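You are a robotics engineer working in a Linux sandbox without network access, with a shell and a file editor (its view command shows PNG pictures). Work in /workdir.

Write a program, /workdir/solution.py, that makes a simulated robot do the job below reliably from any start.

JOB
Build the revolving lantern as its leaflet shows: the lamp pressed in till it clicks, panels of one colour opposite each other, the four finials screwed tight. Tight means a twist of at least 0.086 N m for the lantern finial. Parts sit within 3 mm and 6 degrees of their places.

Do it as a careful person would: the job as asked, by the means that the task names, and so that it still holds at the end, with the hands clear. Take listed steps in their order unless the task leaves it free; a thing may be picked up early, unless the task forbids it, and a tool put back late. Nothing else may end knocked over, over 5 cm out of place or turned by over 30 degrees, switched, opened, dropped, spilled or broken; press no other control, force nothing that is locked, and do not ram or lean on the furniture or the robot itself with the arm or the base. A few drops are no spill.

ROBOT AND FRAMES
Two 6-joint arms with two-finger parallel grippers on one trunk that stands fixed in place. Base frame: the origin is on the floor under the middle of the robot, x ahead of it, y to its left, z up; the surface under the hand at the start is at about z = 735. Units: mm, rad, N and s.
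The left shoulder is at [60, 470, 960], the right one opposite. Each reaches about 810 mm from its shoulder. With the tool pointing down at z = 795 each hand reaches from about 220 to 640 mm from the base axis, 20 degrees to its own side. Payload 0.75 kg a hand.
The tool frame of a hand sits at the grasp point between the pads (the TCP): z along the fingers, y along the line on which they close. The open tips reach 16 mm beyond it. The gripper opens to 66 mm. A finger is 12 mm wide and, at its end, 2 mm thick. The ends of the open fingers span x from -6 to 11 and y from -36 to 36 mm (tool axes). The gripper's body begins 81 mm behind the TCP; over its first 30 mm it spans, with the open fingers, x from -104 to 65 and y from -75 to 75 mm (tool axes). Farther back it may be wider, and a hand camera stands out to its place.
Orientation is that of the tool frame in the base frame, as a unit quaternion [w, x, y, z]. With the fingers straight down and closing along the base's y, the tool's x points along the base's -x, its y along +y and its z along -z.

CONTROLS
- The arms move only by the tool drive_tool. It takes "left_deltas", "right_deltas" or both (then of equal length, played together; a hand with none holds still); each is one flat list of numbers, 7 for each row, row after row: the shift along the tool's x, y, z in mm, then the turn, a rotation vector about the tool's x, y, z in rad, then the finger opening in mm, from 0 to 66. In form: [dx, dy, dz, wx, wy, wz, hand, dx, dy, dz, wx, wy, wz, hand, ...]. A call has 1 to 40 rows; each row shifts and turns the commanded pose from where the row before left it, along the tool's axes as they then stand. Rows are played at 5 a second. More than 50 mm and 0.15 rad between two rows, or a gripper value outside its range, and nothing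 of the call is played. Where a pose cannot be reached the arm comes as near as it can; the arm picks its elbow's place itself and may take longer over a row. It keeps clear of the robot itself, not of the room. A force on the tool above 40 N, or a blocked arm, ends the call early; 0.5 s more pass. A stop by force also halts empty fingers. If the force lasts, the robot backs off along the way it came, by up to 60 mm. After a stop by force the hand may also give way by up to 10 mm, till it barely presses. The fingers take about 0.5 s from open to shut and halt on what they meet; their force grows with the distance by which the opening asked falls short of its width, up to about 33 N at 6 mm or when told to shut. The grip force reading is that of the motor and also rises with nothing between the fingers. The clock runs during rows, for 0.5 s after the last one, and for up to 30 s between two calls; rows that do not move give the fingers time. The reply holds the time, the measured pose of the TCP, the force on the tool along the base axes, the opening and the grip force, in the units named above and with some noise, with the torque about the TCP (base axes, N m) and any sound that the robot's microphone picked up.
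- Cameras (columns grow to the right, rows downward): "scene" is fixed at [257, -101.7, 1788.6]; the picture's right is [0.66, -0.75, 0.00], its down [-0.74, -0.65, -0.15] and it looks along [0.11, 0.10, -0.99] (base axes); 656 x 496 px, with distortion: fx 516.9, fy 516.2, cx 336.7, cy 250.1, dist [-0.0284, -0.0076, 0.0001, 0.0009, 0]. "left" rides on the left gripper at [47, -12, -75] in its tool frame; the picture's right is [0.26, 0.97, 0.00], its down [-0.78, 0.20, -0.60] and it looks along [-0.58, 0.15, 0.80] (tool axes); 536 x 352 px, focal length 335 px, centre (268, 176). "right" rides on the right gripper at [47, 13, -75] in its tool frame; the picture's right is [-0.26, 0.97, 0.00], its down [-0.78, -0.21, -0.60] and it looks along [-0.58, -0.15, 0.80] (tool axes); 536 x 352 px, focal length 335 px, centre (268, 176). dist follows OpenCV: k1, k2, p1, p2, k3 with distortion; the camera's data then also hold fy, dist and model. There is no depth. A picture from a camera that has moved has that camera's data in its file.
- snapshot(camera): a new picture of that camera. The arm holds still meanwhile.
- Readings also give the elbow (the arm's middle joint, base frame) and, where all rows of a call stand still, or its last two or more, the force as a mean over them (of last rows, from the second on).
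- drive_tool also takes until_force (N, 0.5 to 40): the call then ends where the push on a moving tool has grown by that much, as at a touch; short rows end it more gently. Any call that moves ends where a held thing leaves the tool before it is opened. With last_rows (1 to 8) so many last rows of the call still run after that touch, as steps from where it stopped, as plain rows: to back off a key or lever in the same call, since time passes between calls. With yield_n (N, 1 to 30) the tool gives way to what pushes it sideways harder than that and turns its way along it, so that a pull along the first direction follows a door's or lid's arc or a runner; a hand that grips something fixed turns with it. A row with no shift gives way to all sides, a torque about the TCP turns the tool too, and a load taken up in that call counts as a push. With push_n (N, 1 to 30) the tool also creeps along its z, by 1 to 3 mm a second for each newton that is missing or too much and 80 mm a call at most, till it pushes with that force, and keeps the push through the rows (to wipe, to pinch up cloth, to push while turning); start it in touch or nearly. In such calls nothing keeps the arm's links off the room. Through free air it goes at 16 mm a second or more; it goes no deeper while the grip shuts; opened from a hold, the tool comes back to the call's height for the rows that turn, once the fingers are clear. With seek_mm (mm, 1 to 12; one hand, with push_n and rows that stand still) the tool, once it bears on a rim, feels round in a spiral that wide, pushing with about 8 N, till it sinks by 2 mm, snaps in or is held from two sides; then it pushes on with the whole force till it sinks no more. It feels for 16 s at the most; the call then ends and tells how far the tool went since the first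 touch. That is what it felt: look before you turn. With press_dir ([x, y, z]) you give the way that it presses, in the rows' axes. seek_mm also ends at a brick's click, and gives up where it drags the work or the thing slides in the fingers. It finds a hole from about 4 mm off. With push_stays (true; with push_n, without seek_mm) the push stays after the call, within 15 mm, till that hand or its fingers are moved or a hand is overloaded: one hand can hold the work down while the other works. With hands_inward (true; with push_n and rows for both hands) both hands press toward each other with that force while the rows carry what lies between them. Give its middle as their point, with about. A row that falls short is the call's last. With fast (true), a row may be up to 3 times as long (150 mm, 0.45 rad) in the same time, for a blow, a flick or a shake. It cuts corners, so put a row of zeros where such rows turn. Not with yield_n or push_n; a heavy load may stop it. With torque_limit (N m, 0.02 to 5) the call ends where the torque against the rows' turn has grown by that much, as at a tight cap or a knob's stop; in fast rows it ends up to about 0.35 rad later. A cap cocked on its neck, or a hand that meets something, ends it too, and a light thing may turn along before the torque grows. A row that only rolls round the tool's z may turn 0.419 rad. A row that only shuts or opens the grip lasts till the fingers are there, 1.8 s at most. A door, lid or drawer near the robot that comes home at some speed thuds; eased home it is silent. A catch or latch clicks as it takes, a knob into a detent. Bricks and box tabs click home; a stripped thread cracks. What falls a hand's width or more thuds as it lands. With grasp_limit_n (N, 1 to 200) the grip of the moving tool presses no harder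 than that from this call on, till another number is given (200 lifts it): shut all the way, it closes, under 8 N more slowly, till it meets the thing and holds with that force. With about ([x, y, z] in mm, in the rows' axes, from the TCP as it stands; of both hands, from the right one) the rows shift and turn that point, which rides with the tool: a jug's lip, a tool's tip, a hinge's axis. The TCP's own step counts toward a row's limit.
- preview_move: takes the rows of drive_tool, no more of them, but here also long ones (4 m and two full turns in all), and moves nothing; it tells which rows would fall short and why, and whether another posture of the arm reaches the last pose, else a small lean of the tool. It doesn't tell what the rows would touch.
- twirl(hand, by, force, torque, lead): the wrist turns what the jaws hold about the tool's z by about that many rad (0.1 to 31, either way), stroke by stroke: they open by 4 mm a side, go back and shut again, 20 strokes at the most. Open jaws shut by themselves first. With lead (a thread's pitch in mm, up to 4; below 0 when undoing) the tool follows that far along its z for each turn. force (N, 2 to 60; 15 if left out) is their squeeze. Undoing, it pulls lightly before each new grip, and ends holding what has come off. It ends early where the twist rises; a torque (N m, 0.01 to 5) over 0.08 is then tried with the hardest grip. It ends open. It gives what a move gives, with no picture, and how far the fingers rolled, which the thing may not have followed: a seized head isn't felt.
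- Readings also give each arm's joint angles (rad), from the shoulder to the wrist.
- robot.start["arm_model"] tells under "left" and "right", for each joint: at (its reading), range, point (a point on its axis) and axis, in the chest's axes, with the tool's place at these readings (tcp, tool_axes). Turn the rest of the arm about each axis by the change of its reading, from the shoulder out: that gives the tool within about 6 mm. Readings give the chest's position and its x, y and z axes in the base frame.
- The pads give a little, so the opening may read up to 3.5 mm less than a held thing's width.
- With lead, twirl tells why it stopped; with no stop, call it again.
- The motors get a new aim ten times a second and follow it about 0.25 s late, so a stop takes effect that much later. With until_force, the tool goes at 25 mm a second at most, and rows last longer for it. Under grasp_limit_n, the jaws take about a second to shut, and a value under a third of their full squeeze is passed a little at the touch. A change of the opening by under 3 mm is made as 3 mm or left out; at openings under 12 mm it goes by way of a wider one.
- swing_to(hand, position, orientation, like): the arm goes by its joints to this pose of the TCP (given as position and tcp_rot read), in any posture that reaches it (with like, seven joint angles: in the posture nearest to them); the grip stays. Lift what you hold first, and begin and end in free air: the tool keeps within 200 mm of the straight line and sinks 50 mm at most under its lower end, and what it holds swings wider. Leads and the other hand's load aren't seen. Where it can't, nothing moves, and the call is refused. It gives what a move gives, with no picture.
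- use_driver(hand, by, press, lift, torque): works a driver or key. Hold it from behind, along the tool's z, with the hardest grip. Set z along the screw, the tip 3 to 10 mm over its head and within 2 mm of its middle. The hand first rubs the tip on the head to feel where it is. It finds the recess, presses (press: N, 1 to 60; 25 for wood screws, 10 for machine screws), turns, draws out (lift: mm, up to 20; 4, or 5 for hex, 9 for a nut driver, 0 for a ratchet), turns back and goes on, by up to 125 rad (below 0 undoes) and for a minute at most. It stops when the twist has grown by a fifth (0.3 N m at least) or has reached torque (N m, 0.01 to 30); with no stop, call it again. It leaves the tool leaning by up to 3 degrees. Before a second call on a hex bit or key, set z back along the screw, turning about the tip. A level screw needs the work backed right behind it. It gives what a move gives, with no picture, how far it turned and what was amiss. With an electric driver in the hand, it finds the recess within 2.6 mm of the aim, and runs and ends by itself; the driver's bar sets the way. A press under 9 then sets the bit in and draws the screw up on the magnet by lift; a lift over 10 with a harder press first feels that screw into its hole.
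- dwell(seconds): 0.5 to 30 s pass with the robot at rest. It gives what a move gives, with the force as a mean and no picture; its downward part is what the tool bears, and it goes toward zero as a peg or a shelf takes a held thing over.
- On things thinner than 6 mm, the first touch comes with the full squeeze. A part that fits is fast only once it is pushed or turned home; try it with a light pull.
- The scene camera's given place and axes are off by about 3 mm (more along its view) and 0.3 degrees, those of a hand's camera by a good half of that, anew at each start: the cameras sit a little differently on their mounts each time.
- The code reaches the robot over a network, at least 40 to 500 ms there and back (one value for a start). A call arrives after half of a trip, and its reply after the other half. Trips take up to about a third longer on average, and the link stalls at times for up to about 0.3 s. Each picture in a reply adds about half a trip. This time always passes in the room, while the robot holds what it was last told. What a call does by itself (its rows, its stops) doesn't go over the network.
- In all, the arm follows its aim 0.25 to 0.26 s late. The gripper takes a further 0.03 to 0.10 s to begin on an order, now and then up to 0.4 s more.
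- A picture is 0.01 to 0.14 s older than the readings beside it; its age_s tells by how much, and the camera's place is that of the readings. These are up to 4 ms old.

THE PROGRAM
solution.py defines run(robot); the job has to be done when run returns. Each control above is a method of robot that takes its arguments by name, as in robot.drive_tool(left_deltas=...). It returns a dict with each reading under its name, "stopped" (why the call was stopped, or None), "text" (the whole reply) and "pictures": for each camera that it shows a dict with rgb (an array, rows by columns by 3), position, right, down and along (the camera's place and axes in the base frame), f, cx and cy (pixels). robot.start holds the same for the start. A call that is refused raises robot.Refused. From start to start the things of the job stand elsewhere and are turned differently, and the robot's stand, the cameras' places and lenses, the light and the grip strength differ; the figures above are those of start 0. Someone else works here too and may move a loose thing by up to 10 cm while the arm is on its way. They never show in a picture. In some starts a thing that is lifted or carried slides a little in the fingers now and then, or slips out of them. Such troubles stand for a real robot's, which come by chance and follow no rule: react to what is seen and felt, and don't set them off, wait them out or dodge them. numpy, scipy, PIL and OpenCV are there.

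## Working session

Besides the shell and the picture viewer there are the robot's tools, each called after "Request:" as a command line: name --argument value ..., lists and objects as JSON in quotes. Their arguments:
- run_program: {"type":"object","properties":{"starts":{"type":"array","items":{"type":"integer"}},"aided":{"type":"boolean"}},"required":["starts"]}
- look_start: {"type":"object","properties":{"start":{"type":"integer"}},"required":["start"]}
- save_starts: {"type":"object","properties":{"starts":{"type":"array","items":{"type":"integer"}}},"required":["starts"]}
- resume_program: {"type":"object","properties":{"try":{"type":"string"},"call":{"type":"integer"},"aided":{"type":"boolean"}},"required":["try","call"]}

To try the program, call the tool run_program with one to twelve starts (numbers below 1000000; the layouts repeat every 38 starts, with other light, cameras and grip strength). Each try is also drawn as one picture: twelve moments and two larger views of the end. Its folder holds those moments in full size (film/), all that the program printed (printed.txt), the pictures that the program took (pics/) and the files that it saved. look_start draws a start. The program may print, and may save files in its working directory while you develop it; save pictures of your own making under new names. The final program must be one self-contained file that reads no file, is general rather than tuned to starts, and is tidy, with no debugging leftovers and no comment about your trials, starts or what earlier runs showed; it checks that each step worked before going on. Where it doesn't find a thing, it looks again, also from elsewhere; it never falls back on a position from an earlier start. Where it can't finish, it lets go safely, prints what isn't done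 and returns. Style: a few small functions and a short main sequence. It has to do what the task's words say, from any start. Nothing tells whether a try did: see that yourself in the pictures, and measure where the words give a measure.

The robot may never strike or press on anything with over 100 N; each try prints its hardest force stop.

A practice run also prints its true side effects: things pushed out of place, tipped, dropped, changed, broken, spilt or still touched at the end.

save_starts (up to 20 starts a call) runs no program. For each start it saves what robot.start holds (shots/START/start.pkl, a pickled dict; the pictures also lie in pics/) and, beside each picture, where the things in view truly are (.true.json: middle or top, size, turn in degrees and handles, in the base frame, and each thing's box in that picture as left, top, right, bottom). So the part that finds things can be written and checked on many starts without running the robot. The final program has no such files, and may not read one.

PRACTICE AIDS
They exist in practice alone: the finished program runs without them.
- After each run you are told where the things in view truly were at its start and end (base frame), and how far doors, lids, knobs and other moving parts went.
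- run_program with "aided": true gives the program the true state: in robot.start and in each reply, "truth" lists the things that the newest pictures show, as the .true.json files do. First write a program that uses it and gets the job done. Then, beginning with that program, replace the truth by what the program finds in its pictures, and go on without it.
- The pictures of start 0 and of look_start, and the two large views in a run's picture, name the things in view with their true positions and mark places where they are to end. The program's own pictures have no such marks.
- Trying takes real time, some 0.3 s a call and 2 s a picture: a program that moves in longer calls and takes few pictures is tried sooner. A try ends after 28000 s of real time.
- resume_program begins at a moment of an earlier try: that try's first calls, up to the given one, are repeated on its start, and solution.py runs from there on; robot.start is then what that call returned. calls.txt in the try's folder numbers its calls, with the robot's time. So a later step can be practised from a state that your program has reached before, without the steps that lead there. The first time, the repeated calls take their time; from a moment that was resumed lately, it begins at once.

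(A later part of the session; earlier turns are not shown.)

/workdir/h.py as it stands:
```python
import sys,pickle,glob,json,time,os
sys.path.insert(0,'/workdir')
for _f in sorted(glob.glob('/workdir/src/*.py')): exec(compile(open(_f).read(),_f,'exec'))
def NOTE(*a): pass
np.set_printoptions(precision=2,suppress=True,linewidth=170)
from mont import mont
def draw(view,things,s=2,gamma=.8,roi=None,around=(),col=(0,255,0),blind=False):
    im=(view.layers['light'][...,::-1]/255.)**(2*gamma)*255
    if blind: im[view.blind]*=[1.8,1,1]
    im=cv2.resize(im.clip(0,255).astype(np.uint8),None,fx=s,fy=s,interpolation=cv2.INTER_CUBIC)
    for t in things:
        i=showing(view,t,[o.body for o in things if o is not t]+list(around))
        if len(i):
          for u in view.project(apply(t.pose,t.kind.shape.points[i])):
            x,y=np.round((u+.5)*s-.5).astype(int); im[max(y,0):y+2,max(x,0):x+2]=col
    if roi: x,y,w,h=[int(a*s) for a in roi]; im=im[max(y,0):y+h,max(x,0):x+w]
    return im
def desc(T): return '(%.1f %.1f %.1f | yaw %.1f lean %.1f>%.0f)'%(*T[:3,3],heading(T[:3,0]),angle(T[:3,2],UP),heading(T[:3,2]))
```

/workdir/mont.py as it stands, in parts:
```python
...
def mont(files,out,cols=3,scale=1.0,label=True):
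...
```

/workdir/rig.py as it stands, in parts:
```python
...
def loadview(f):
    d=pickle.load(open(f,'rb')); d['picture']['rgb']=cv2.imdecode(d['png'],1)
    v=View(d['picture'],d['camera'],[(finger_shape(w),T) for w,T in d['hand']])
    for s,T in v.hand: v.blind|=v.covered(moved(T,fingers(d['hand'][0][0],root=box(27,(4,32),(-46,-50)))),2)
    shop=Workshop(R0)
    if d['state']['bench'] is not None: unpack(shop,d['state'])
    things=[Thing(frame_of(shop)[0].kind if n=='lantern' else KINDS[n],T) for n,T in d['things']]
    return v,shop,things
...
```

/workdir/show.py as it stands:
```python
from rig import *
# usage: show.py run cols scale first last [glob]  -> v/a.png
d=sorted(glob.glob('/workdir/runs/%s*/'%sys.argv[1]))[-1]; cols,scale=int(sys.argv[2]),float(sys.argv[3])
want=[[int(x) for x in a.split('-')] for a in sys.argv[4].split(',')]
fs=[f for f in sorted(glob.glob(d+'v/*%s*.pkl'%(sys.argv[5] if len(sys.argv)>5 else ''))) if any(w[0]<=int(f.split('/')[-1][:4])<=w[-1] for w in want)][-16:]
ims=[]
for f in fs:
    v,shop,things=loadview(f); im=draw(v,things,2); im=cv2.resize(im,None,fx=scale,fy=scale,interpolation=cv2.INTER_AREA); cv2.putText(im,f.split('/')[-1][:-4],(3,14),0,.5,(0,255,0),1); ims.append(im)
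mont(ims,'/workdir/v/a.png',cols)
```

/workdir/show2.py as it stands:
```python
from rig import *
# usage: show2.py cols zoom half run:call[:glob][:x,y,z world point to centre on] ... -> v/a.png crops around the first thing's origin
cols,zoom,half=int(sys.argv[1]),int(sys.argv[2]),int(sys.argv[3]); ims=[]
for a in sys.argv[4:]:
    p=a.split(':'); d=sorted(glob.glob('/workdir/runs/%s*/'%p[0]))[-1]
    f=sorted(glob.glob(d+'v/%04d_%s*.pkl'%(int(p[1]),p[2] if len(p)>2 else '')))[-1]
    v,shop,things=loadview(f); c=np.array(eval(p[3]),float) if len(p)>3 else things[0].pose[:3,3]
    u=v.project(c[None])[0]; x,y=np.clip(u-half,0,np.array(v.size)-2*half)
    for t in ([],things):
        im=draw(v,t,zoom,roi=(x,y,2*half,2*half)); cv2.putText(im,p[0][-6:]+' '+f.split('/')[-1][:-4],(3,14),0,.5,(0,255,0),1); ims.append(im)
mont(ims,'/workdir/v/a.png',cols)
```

View /workdir/v/a.png

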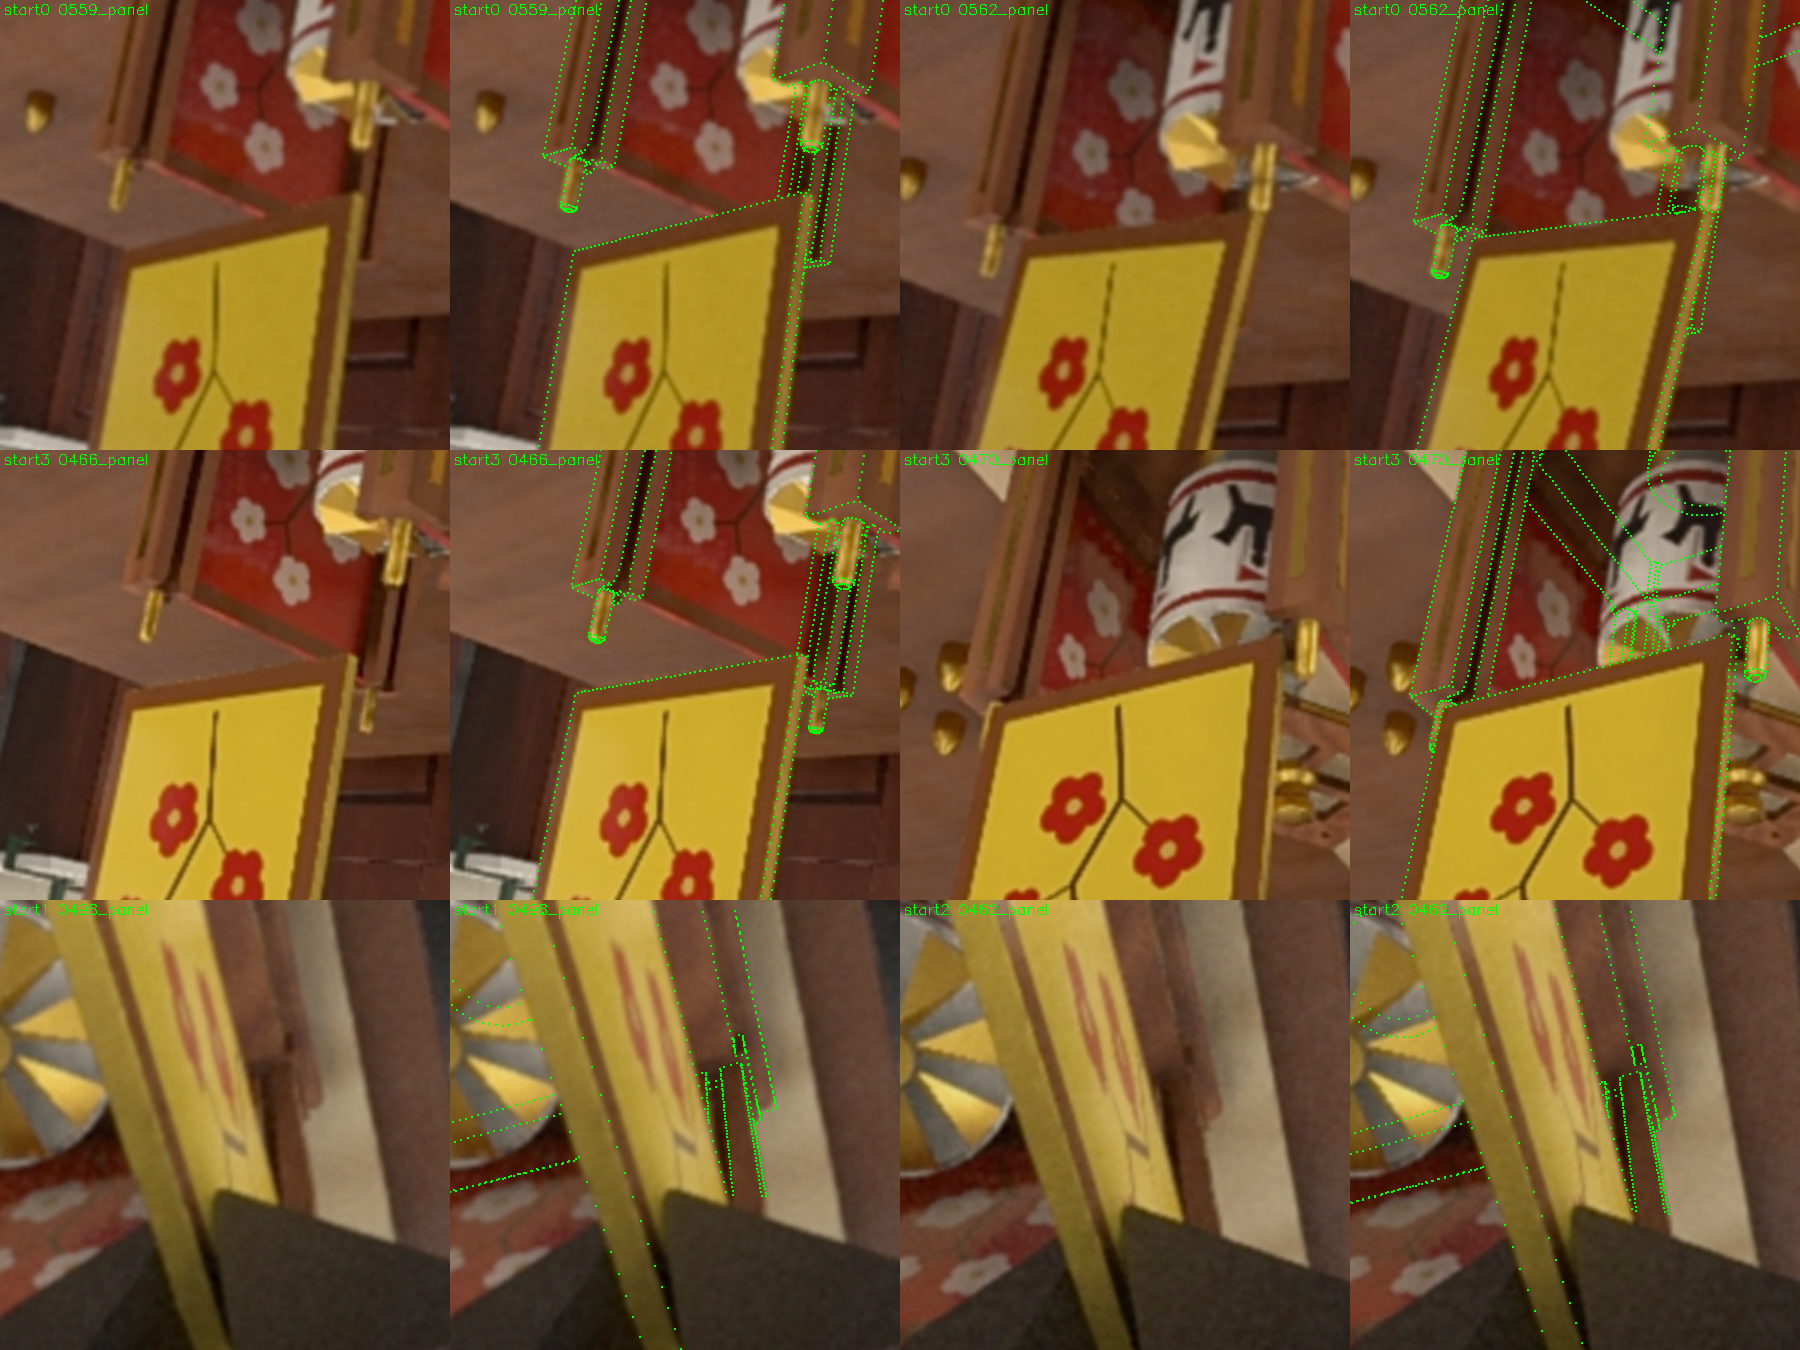

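```bash
cd /workdir; grep "STEP 14" -A200 runs/027_start2/log.txt | grep -v "  search" | cut -c1-220; echo; grep "STEP 14" -A250 runs/027_start1/log.txt | grep -v "  search" | cut -c1-200
```

```text
[525 842s] === STEP 14 put a finial on cpu 77
[527 846s]   fit v527 finial 0.70 (441.6 -489.3 734.4 | yaw -3.2 lean 0.6>-163) d[-0.1  0.  -0.6]
[527 846s] > next_move  finial[ 442. -489.  743.]
[527 846s] < next_move None cpu0
[527 846s] > pick  finial[ 442. -489.  743.] G(right [ 441.5 -489.4  753. ] tilt0 w18)
[529 848s]   fit v529 finial 0.66 (440.7 -490.2 733.1 | yaw -3.0 lean 1.3>170) d[-1.  -0.8 -1.3]
[532 852s] < pick None cpu0
[535 857s]   fit v535 finial 0.54 (424.7 -168.5 925.9 | yaw 29.8 lean 1.1>10) d[ 1.  -0.5  1. ]
[535 857s] NOTE grip finial 0.54 [-0.7  -1.03 -0.98 -0.1   0.77 -0.01] [ 0.9 -0.6  1. ] [-3.9, -4.4, -1.0]
[535 857s]   fit v[535] finial 0.63 (425.1 -168.7 923.9 | yaw 29.9 lean 8.4>32) d[-1.4 -0.4  2.1]; lantern 0.79 (373.4 -218.1 745.0 | yaw -0.5 lean 0.5>-44) d[-0.3 -1.1 -0.1]
[537 858s]   fit v537 finial 0.69 (426.9 -171.5 900.5 | yaw 29.3 lean 2.3>24) d[ 1.   0.3 -1.5]
[537 858s] NOTE grip finial 0.69 [-1.14 -0.31  1.51  0.11  1.97  0.03] [ 0.7  0.1 -1.5] [6.5, 3.7, -1.0]
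[537 858s]   fit v[537] finial 0.66 (427.3 -171.3 899.7 | yaw 29.3 lean 3.0>26) d[-0.4 -0.   0.8]; lantern 0.78 (373.3 -217.5 744.6 | yaw -0.0 lean 0.9>-56) d[-0.1  0.5 -0.4]
[538 860s] NOTE peck [0 0] [ 0.74 -0.52  0.85  0.2  -0.02 -0.11] [5.8, 4.8, 1.1]
[540 861s]   fit v540 finial 0.69 (426.1 -170.9 890.8 | yaw 29.7 lean 1.7>-2) d[ 0.5 -0.  -0.8]
[540 861s] NOTE grip finial 0.69 [-0.65 -0.32  0.73 -0.03  1.76  0.04] [ 0.3 -0.2 -0.8] [-1.3, -0.2, 3.5]
[540 861s]   fit v[540] finial 0.74 (426.5 -170.8 890.1 | yaw 29.7 lean 2.7>9) d[-0.5 -0.1  0.9]; lantern 0.73 (374.0 -216.9 745.0 | yaw 0.1 lean 1.1>-66) d[0.7 0.5 0.4]
[540 861s] NOTE seated [ 2.27 -0.64 -3.32 -1.48  2.24 -0.41] [-1.3, -0.2, 3.5]
[540 861s] SAVED 15
[540 861s] === STEP 15 screw a finial tight cpu 79
[541 862s] NOTE roll 0.25 0.14 16.8 [-5.48 -2.06 23.32] [-3.4, -3.3, 3.4]
[542 863s] NOTE roll 0.5 0.08 16.8 [-5.35 -1.57 23.34] [-2.3, -1.5, 2.3]
[543 864s] NOTE roll 0.75 0.09 16.8 [-4.75 -0.51 23.4 ] [1.5, -0.5, 5.2]
[544 866s] NOTE roll 2.55 0.05 16.8 [-5.34  0.42 24.09] [-1.2, -0.5, 5.7]
[546 870s]   >> drive_tool {'heard': 'thud'}
[547 871s] NOTE TROUBLE the fingers lost the finial [-2.3, -1.8, 1.9]
[551 876s]   fit v[551] lantern 0.77 (372.3 -216.3 745.0 | yaw -0.9 lean 0.5>-80) d[ 0.8  0.5 -0. ]
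[553 883s]   fit v553 finial 0.21 (423.8 -163.0 894.3 | yaw -0.9 lean 0.4>-83) d[0.5 5.2 5. ]
[553 883s] NOTE TROUBLE the finial isn't on its stud [0.6, 1.1, 2.5]
[556 891s]   fit v[556] lantern 0.75 (372.2 -217.0 744.9 | yaw -0.6 lean 0.7>-66) d[-1.3  0.2 -0.1]
[558 894s]   fit v558 finial 0.18 (423.6 -163.3 894.4 | yaw -0.6 lean 0.3>-49) d[0.2 5.8 5.3]
[558 894s] NOTE TROUBLE the finial isn't on its stud [-0.9, 0.2, 1.7]
[560 897s]   fit v[560] lantern 0.74 (372.5 -216.5 744.8 | yaw -0.5 lean 0.6>-80) d[-0.9  0.3 -0.1]
[562 900s]   fit v562 finial 0.22 (422.5 -163.2 894.2 | yaw -0.5 lean 0.4>-126) d[-0.8  5.3  5. ]
[562 900s] NOTE TROUBLE the finial isn't on its stud [0.1, 0.7, 1.7]
[562 900s] FAILED screw a finial tight

[559 904s] === STEP 14 put a finial on cpu 68
[561 908s]   fit v561 finial 0.72 (421.4 -545.5 733.4 | yaw 5.9 lean 1.3>104) d[ 0.1 -0.4 -1.6]
[561 908s] > next_move  finial[ 421. -545.  742.]
[561 908s] < next_move None cpu0
[561 908s] > pick  finial[ 421. -545.  742.] G(right [ 421.4 -545.3  753. ] tilt0 w18)
[563 910s]   fit v563 finial 0.74 (421.8 -545.7 732.2 | yaw 6.1 lean 2.0>130) d[ 0.2 -0.2 -1.2]
[566 913s] < pick None cpu0
[569 918s]   fit v569 finial 0.68 (418.1 -142.8 924.8 | yaw 57.5 lean 0.9>-152) d[ 1.3  0.1 -1.4]
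[569 918s] NOTE grip finial 0.68 [-0.99 -0.65  1.33  0.55 -1.11 -0.15] [ 1.5  0.2 -1.4] [-6.3, -4.8, -0.9]
[569 918s]   fit v[569] finial 0.66 (418.2 -142.8 924.6 | yaw 57.7 lean 0.8>-168) d[-0.1 -0.1  0.2]; lantern 0.70 (365.2 -190.2 744.4 | yaw -3.0 lean 0.7>51) d[-0.2  0.3 -0.1]
[571 920s]   fit v571 finial 0.60 (418.5 -140.8 900.1 | yaw 57.3 lean 0.6>68) d[-0.1 -0.   0.1]
[571 920s] NOTE grip finial 0.6 [ 0.07  0.08 -0.12  0.25  0.14 -0.11] [-0.1 -0.1  0.1] [1.6, 0.2, 2.3]
[571 920s]   fit v[571] finial 0.60 (418.5 -140.8 900.0 | yaw 57.4 lean 0.6>78) d[-0.  -0.   0.1]; lantern 0.77 (364.8 -190.3 744.6 | yaw -3.1 lean 0.9>40) d[-0.4 -0.   0.2]
[572 922s] NOTE peck [0 0] [ 1.54 -1.34  0.46 -0.06  0.04 -0.08] [-0.4, 0.4, 5.9]
[574 922s]   fit v574 finial 0.61 (420.7 -141.8 888.6 | yaw 56.9 lean 0.9>123) d[ 0.3  0.  -1.1]
[574 922s] NOTE grip finial 0.61 [-0.14 -0.05  1.15  0.6  -0.83 -0.06] [ 0.4  0.  -1.1] [5.9, 3.4, 4.2]
[574 922s]   fit v[574] finial 0.67 (420.7 -141.8 888.8 | yaw 57.0 lean 1.2>130) d[ 0.   0.1 -0.1]; lantern 0.74 (363.6 -189.5 744.9 | yaw -2.8 lean 0.9>6) d[-1.1  0.6  0.3]
[574 922s] NOTE seated [ 1.96  0.26 -3.47 -0.79 -1.59 -0.25] [5.9, 3.4, 4.2]
[574 922s] SAVED 15
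[574 922s] === STEP 15 screw a finial tight cpu 70
[575 924s] NOTE roll 0.25 0.08 16.7 [ 1.61 -0.32 20.95] [6.1, 4.5, 4.0]
[576 925s] NOTE roll 0.5 0.11 16.5 [ 1.39  0.07 20.95] [4.7, 3.6, 2.7]
[577 925s] NOTE roll 0.75 0.12 16.5 [ 0.89  0.05 20.84] [1.6, 1.4, -0.7]
[578 927s] NOTE roll 2.55 0.12 16.7 [ 1.17  0.38 20.87] [-1.1, -1.5, -1.8]
[583 935s] NOTE roll 4.35 0.1 16.7 [ 2.35  0.49 20.03] [2.2, 1.8, 9.7]
[584 937s] NOTE roll 6.15 0.07 16.5 [ 1.96  0.36 19.71] [0.3, 0.6, 6.2]
[585 938s] NOTE roll 7.95 0.09 16.5 [ 2.28  0.28 19.12] [0.7, 0.2, 5.1]
[590 946s] NOTE roll 9.75 0.1 16.7 [ 4.02  1.07 20.45] [-1.6, -0.9, 8.2]
[591 948s] NOTE roll 11.55 0.12 16.7 [ 2.8   1.41 20.22] [2.3, 2.2, 6.9]
[592 949s] NOTE roll 13.35 0.07 16.7 [ 2.74  2.6  19.13] [3.8, 3.0, 7.1]
[598 958s] NOTE roll 15.15 0.1 16.3 [ 3.9   1.65 19.73] [-0.8, -1.3, 6.8]
[599 960s] NOTE roll 16.95 0.12 16.3 [ 1.5   3.24 19.48] [-0.8, -1.7, 4.9]
[600 961s] NOTE roll 18.75 0.17 16.1 [ 2.83  4.53 18.45] [1.9, 2.4, 6.0]
[606 970s] NOTE roll 20.55 0.12 16.1 [ 3.69  3.35 20.3 ] [-0.8, -0.8, 10.0]
[607 971s] NOTE roll 22.35 0.1 16.1 [ 2.3   4.81 20.09] [-1.8, -3.3, 8.0]
[608 973s] NOTE roll 24.15 0.05 15.8 [ 2.24  5.99 19.68] [-4.8, -4.6, 3.1]
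[615 982s] NOTE roll 25.95 0.14 16.1 [ 5.29  3.47 19.78] [-2.0, -3.5, 6.6]
[616 983s] NOTE roll 26.2 0.12 16.1 [ 5.01  3.15 19.77] [-3.2, -2.7, 6.5]
[617 984s] NOTE roll 26.45 0.11 16.1 [ 4.42  2.91 19.95] [-2.9, -3.7, 5.0]
[618 985s] NOTE roll 26.7 0.1 15.8 [ 3.92  2.98 19.82] [-5.5, -5.4, 4.7]
[619 986s] NOTE roll 26.95 0.1 15.8 [ 3.59  3.48 19.63] [-5.5, -4.7, 4.3]
[620 986s] NOTE roll 27.2 0.11 15.8 [ 2.62  4.53 19.42] [-2.9, -2.0, 4.8]
[621 987s] NOTE roll 27.45 0.09 15.8 [ 2.37  5.42 19.2 ] [-1.6, -1.1, 5.6]
[622 988s] NOTE roll 27.7 0.08 15.8 [ 1.85  5.69 19.19] [-2.9, -2.1, 5.5]
[623 989s] NOTE roll 27.95 0.1 15.8 [ 2.02  6.31 19.11] [-1.7, -0.4, 4.3]
[624 990s] NOTE roll 28.2 0.12 15.8 [ 1.8   6.59 18.99] [-1.4, -1.3, 3.1]
[625 990s] NOTE roll 28.45 0.05 15.8 [ 2.4   6.73 18.82] [-0.2, 0.1, 5.2]
[626 991s] NOTE roll 28.7 0.06 15.8 [ 2.71  6.46 18.66] [-1.6, -2.3, 3.2]
[627 992s] NOTE roll 28.95 0.11 15.6 [ 3.18  7.09 18.57] [1.4, 2.3, 5.5]
[628 993s] NOTE roll 29.2 0.06 15.6 [ 3.1   6.68 18.66] [2.7, 2.8, 5.7]
[629 993s] NOTE roll 29.45 0.12 15.4 [ 3.73  6.21 18.76] [-3.1, -2.2, 3.5]
[634 1000s] NOTE roll 29.7 0.09 15.4 [ 6.71  6.37 20.33] [2.3, 0.9, 8.0]
[635 1001s] NOTE roll 29.95 0.11 15.4 [ 6.65  5.76 20.31] [-1.0, -2.1, 6.3]
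[636 1002s] NOTE roll 30.2 0.1 15.2 [ 6.57  5.35 20.3 ] [1.0, -1.2, 7.3]
[637 1003s] NOTE roll 30.45 0.11 15.2 [ 6.41  4.74 19.99] [-0.7, -2.0, 7.2]
[638 1004s] NOTE roll 30.7 0.09 15.2 [ 6.43  4.55 19.99] [1.6, -0.2, 9.1]
[639 1004s] NOTE roll 30.95 0.12 15.2 [ 6.24  4.33 19.98] [-0.8, -2.6, 8.0]
[640 1005s] NOTE roll 31.2 0.13 15.0 [ 5.56  3.99 20.15] [-0.5, -1.8, 8.3]
[641 1006s] NOTE roll 31.45 0.1 15.0 [ 5.17  3.75 20.12] [-0.7, -0.8, 8.4]
[642 1007s] NOTE roll 31.7 0.14 15.0 [ 4.74  4.34 20.02] [-3.0, -4.3, 7.0]
[643 1008s] NOTE roll 31.95 0.12 15.0 [ 4.82  4.55 19.93] [-0.4, -0.3, 9.9]
[644 1008s] NOTE roll 32.2 0.12 15.0 [ 4.12  4.71 19.81] [-4.2, -4.7, 4.8]
[645 1009s] NOTE roll 32.45 0.1 15.0 [ 3.65  5.8  19.82] [-0.6, -1.8, 7.4]
[646 1010s] NOTE roll 32.7 0.12 15.0 [ 2.28  6.93 19.38] [-5.1, -3.2, 5.8]
[647 1011s] NOTE roll 32.95 0.09 15.2 [ 2.01  8.13 19.  ] [-0.7, 0.7, 7.1]
[648 1011s] NOTE roll 33.2 0.09 15.0 [ 1.39  8.49 19.07] [-2.6, -1.3, 4.4]
[649 1013s]   >> drive_tool {'stopped': 'stopped in row 1 (right hand): the held thing left the tool; the commanded pose is now the measured one'}
[649 1013s] NOTE TROUBLE the right wrist was stopped: stopped in row 1 (right hand): the held thing left the tool; the commanded pose is now the measured one [0.4, 0.5, -0.5]
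[653 1017s]   fit v[653] lantern 0.69 (367.2 -180.0 744.5 | yaw -8.9 lean 0.2>-59) d[-0.1  0.9 -0.4]
[655 1021s]   fit v655 finial 0.71 (427.3 -138.8 884.1 | yaw -8.9 lean 1.0>-138) d[ 2.6  0.  -4.4]
[660 1026s] NOTE roll 0.25 0.11 17.6 [ 3.8   1.49 19.31] [1.3, -0.2, 8.1]
[661 1027s] NOTE roll 0.5 0.08 17.6 [ 3.65  1.17 19.31] [1.3, -0.9, 5.0]
[662 1028s] NOTE roll 0.75 0.11 17.6 [ 3.58  0.96 19.2 ] [2.1, 0.8, 10.8]
[663 1030s] NOTE roll 2.55 0.11 17.6 [ 2.84  1.13 18.8 ] [3.2, 1.4, 6.6]
[668 1038s] NOTE roll 4.35 0.1 17.4 [ 4.13  3.15 19.17] [-1.1, -1.5, 6.7]
[669 1040s]   >> drive_tool {'stopped': 'stopped in row 5 (right hand): the held thing left the tool; the commanded pose is now the measured one'}
[669 1040s] NOTE TROUBLE the right wrist was stopped: stopped in row 5 (right hand): the held thing left the tool; the commanded pose is now the measured one [-0.4, -0.2, 2.3]
[674 1050s]   fit v[674] lantern 0.71 (357.6 -142.9 744.4 | yaw -32.2 lean 0.6>-89) d[-10.7   7.7  -0.1]
[676 1053s]   fit v676 finial 0.70 (429.4 -127.8 883.1 | yaw -32.1 lean 1.4>-145) d[ 2.6  0.8 -5.5]
[684 1060s] NOTE roll 0.25 0.3 17.8 [ 2.82  3.8  21.59] [0.9, -0.7, 4.1]
[685 1061s] NOTE roll 0.5 0.2 18.3 [ 3.15  3.3  21.18] [1.3, -0.9, 3.9]
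[686 1062s] NOTE roll 0.75 0.18 17.8 [ 3.43  2.86 20.77] [1.5, -0.5, 3.9]
[687 1064s] NOTE roll 2.55 0.27 17.6 [ 1.62  1.43 18.62] [-2.2, -4.4, 1.8]
[693 1073s]   >> drive_tool {'stopped': 'stopped in row 5 (right hand): the held thing left the tool; the commanded pose is now the measured one'}
[693 1073s] NOTE TROUBLE the right wrist was stopped: stopped in row 5 (right hand): the held thing left the tool; the commanded pose is now the measured one [0.4, 0.9, 0.3]
[697 1078s]   fit v[697] lantern 0.63 (357.7 -140.7 744.2 | yaw -31.0 lean 0.4>-174) d[ 1.1 -0.3 -0.2]
[699 1082s]   fit v699 finial 0.74 (428.0 -122.8 882.2 | yaw -30.9 lean 1.3>-163) d[ 2.6  0.9 -6.5]
[704 1086s] NOTE roll 0.25 0.28 17.8 [ 2.39  3.09 18.8 ] [4.0, 4.5, 8.8]
[705 1087s] NOTE roll 0.5 0.22 18.0 [ 2.42  2.28 18.48] [-1.9, -2.9, 3.6]
[706 1088s] NOTE roll 0.75 0.09 17.2 [ 2.63  1.93 17.68] [-1.1, -2.0, 4.3]
[707 1090s] NOTE roll 2.55 0.35 17.4 [ 2.19  1.09 15.97] [-2.8, -4.0, 2.6]
[713 1099s]   >> drive_tool {'stopped': 'stopped in row 5 (right hand): the held thing left the tool; the commanded pose is now the measured one'}
[713 1099s] NOTE TROUBLE the right wrist was stopped: stopped in row 5 (right hand): the held thing left the tool; the commanded pose is now the measured one [1.7, 0.3, 0.0]
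[715 1102s] FAILED screw a finial tight
```

```bash
cd /workdir; python show2.py 4 3 75 027_start2:535:finial 027_start2:537:finial 027_start2:540:finial 027_start1:569:finial 027_start1:571:finial 027_start1:574:finial; cp v/a.png v/b.png;  python show.py 027_start2 3 .55 527,529,535,537,540,551,553 '[lf]*'
```

```text
(no output)
```

View /workdir/v/b.png

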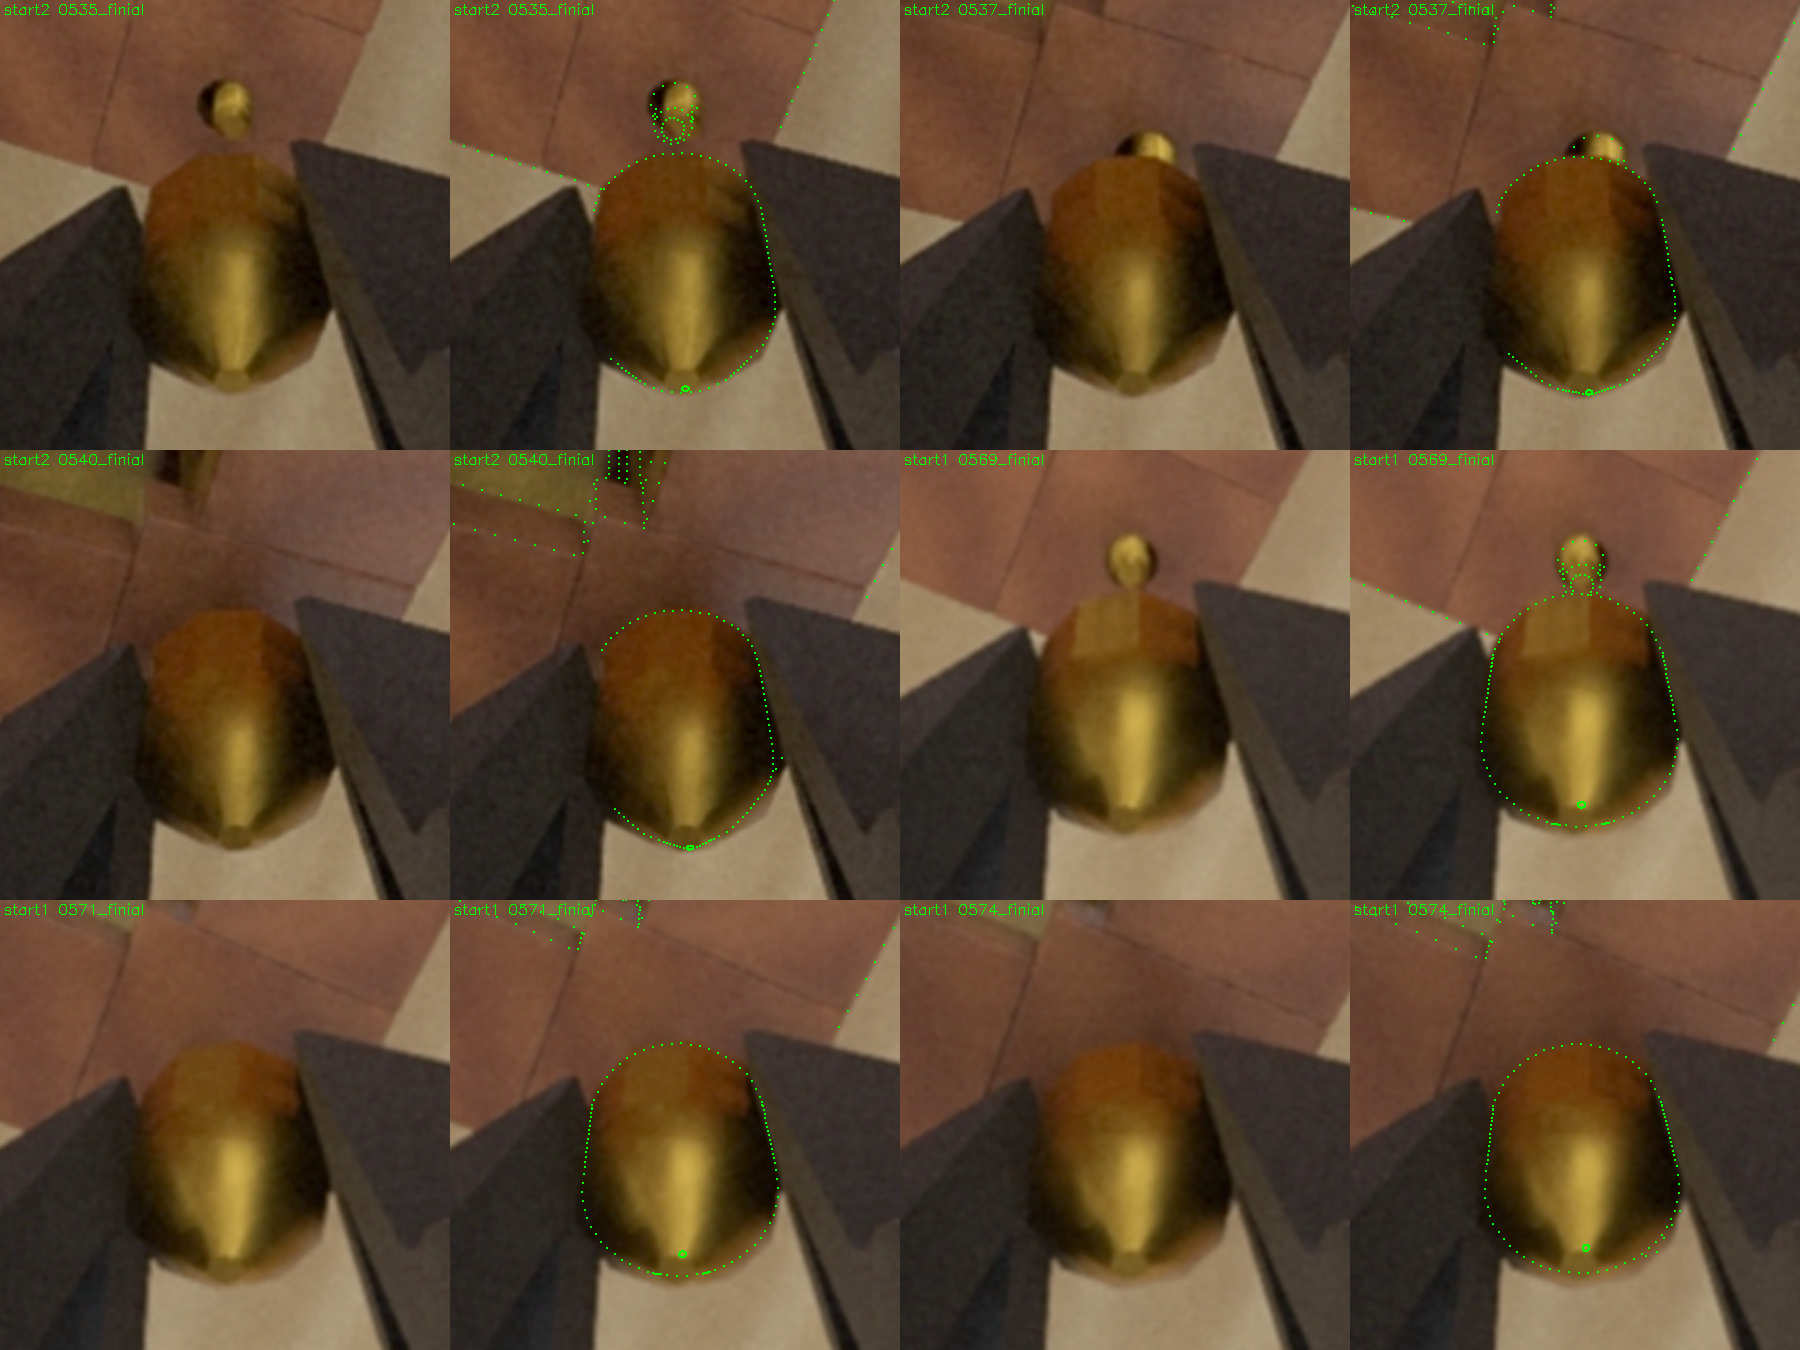

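View /workdir/v/a.png

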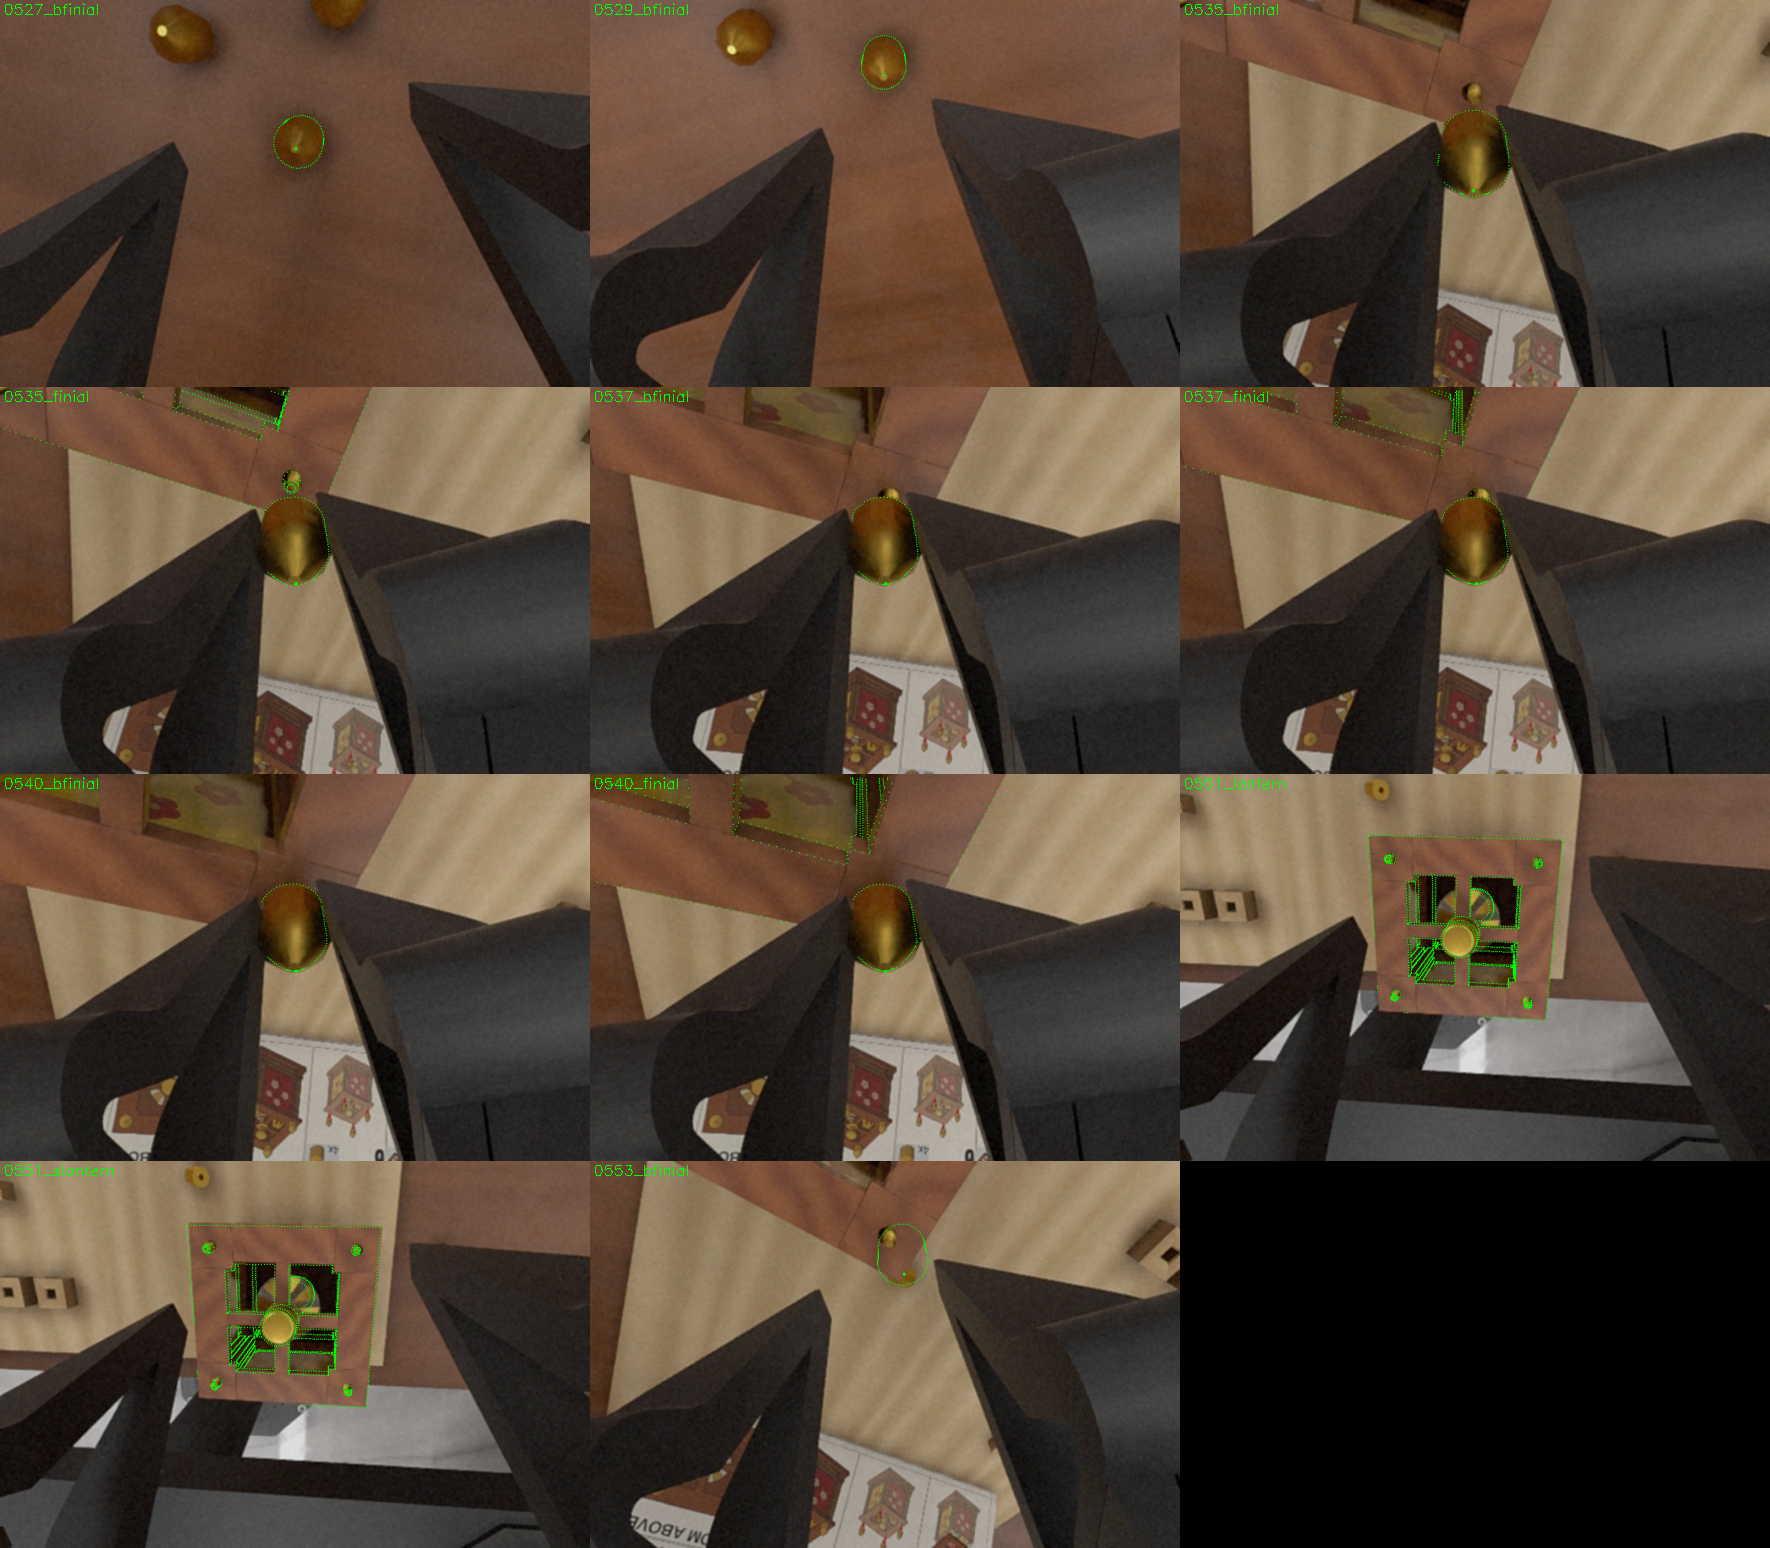

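```bash
cd /workdir; grep -h "NOTE left" runs/027_start*/log.txt | cut -c1-90 | sort -k5,5 -s; python - <<'EOF'
from rig import *
ims=[]
for r,n in (('027_start0',440),('027_start0',472),('027_start0',409)):
    v,shop,things=loadview(glob.glob('/workdir/runs/%s/v/%04d_bpost.pkl'%(r,n))[0])
    ims+=[draw(v,t,3,roi=(180,0,200,200)) for t in ([],things,[shop.newest])]
mont(ims,'v/a.png',3)
EOF
```

```text
[354 695s] NOTE left drum 0.79 [ 1.09  1.2  -1.08  0.9  -0.06  0.48] [0.5, -0.3, -3.1]
[293 499s] NOTE left drum 0.82 [-0.24  0.55 -3.39 -0.61  0.13 -0.19] [0.9, 0.3, -3.6]
[263 446s] NOTE left drum 0.81 [-0.05 -1.07 -3.24 -0.52 -0.13 -0.06] [0.3, 1.1, -3.2]
[279 474s] NOTE left drum 0.85 [ 0.1  -0.39 -1.51  0.01 -0.71  0.09] [-0.4, 0.7, -3.4]
[327 651s] NOTE left lamp 0.57 [ 0.04  0.32  0.97 -0.9   0.74  0.29] [-0.1, -0.8, -3.3]
[274 475s] NOTE left lamp 0.57 [-0.16  0.25  0.71 -0.84  0.65 -0.23] [-0.9, 0.1, -3.2]
[244 422s] NOTE left lamp 0.64 [ 1.08  0.69  0.5   0.65 -2.02 -0.3 ] [-1.1, 0.7, -3.4]
[260 448s] NOTE left lamp 0.69 [ 0.05 -0.55  0.33 -0.6  -0.6  -0.36] [-0.1, 0.3, -3.2]
[504 952s] NOTE left panel 0.85 [-1.36 -0.79 -0.05  0.19  0.41  0.54] [-0.7, 0.5, -3.5]
[534 1005s] NOTE left panel 0.81 [ 0.8  -1.43  0.23 -0.31 -0.4   0.05] [-0.5, 0.3, -3.8]
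[441 718s] NOTE left panel 0.88 [-0.61 -0.59 -1.02  0.28 -0.16  0.09] [0.5, -1.0, -2.9]
[474 766s] NOTE left panel 0.81 [ 0.12 -0.53 -0.12 -0.95  0.17  0.08] [1.2, 0.2, -3.2]
[505 820s] NOTE left panel 0.91 [ 0.59 -2.37 -0.1  -0.45  0.47 -0.25] [-0.7, -0.3, -3.6]
[535 867s] NOTE left panel 0.95 [0.69 0.05 0.04 0.51 0.2  0.87] [1.5, 0.0, -3.9]
[408 655s] NOTE left panel 0.93 [-0.94 -1.31 -0.4   0.2   0.58  0.59] [0.1, -0.3, -3.1]
[438 699s] NOTE left panel 0.86 [-0.59 -1.49 -0.61 -0.31  0.06  0.05] [0.7, 0.7, -2.5]
[469 754s] NOTE left panel 0.96 [ 0.53 -2.7   0.07 -1.79 -0.07 -0.36] [-0.7, -0.1, -3.0]
[501 804s] NOTE left panel 0.89 [ 1.06 -0.59 -0.04 -0.39  0.56 -0.15] [0.4, 0.1, -2.5]
[415 669s] NOTE left panel 0.94 [-0.17 -1.29 -0.25 -0.32  0.32 -0.03] [-0.3, 0.2, -3.2]
[447 714s] NOTE left panel 0.94 [-0.32 -1.04 -0.75 -0.43  0.09  0.41] [0.7, 0.7, -3.5]
[383 741s] NOTE left post 0.82 [-0.5  -0.1  -0.27  0.17 -0.05  0.06] [-0.1, -0.9, -3.4]
[409 781s] NOTE left post 0.77 [-0.07 -0.28 -0.27 -0.17 -0.44 -0.12] [-1.5, -0.3, -2.5]
[440 837s] NOTE left post 0.78 [-1.6   0.    7.64 -0.73 -0.84 -0.81] [0.0, -0.2, -3.2]
[472 898s] NOTE left post 0.77 [-0.21 -1.25  7.8   0.97 -1.16 -0.54] [-1.6, 0.0, -3.5]
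[323 547s] NOTE left post 0.81 [-0.72 -0.01 -0.2   0.08 -0.   -0.01] [0.7, 0.0, -3.1]
[354 590s] NOTE left post 0.85 [-0.07 -0.1  -0.61 -0.08 -0.36  0.01] [0.3, 0.0, -3.3]
[381 631s] NOTE left post 0.79 [-0.16  0.26 -0.22  0.39  0.09  0.31] [0.6, 0.0, -2.6]
[409 672s] NOTE left post 0.82 [-0.41 -0.5  -0.52 -0.28  0.22  0.07] [0.9, -0.1, -3.1]
[293 485s] NOTE left post 0.87 [-0.82  0.03  0.05  0.15  0.04 -0.38] [0.4, 0.7, -2.7]
[320 519s] NOTE left post 0.91 [ 0.12 -0.26 -0.22 -0.02 -0.25  0.08] [0.0, 0.5, -4.0]
[352 569s] NOTE left post 0.72 [-1.4  -0.57  5.01 -1.46 -0.36 -0.2 ] [0.0, 1.0, -2.9]
[378 610s] NOTE left post 0.78 [-0.1  -1.63  7.37  0.6  -1.08 -0.31] [0.4, 0.4, -3.5]
[305 510s] NOTE left post 0.89 [-0.24 -0.07  0.57 -0.1  -0.25 -0.47] [-0.6, -0.8, -3.5]
[331 542s] NOTE left post 0.93 [-0.24  0.06  0.04  0.04 -0.06 -0.1 ] [-0.6, 0.6, -3.2]
[358 583s] NOTE left post 0.85 [-1.01  0.01  6.43 -0.74 -0.65 -0.74] [0.2, -0.8, -3.4]
[386 626s] NOTE left post 0.85 [-0.13  0.    1.31 -0.05 -0.02 -0.96] [-0.1, -0.1, -2.2]
[559 904s] NOTE left roof 0.74 [-0.05  1.48  0.18 -0.16  0.16 -0.12] [0.2, 0.7, -2.5]
[525 842s] NOTE left roof 0.83 [-0.14 -1.16  0.34 -0.28  0.29 -0.33] [-0.3, 0.9, -2.8]
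```

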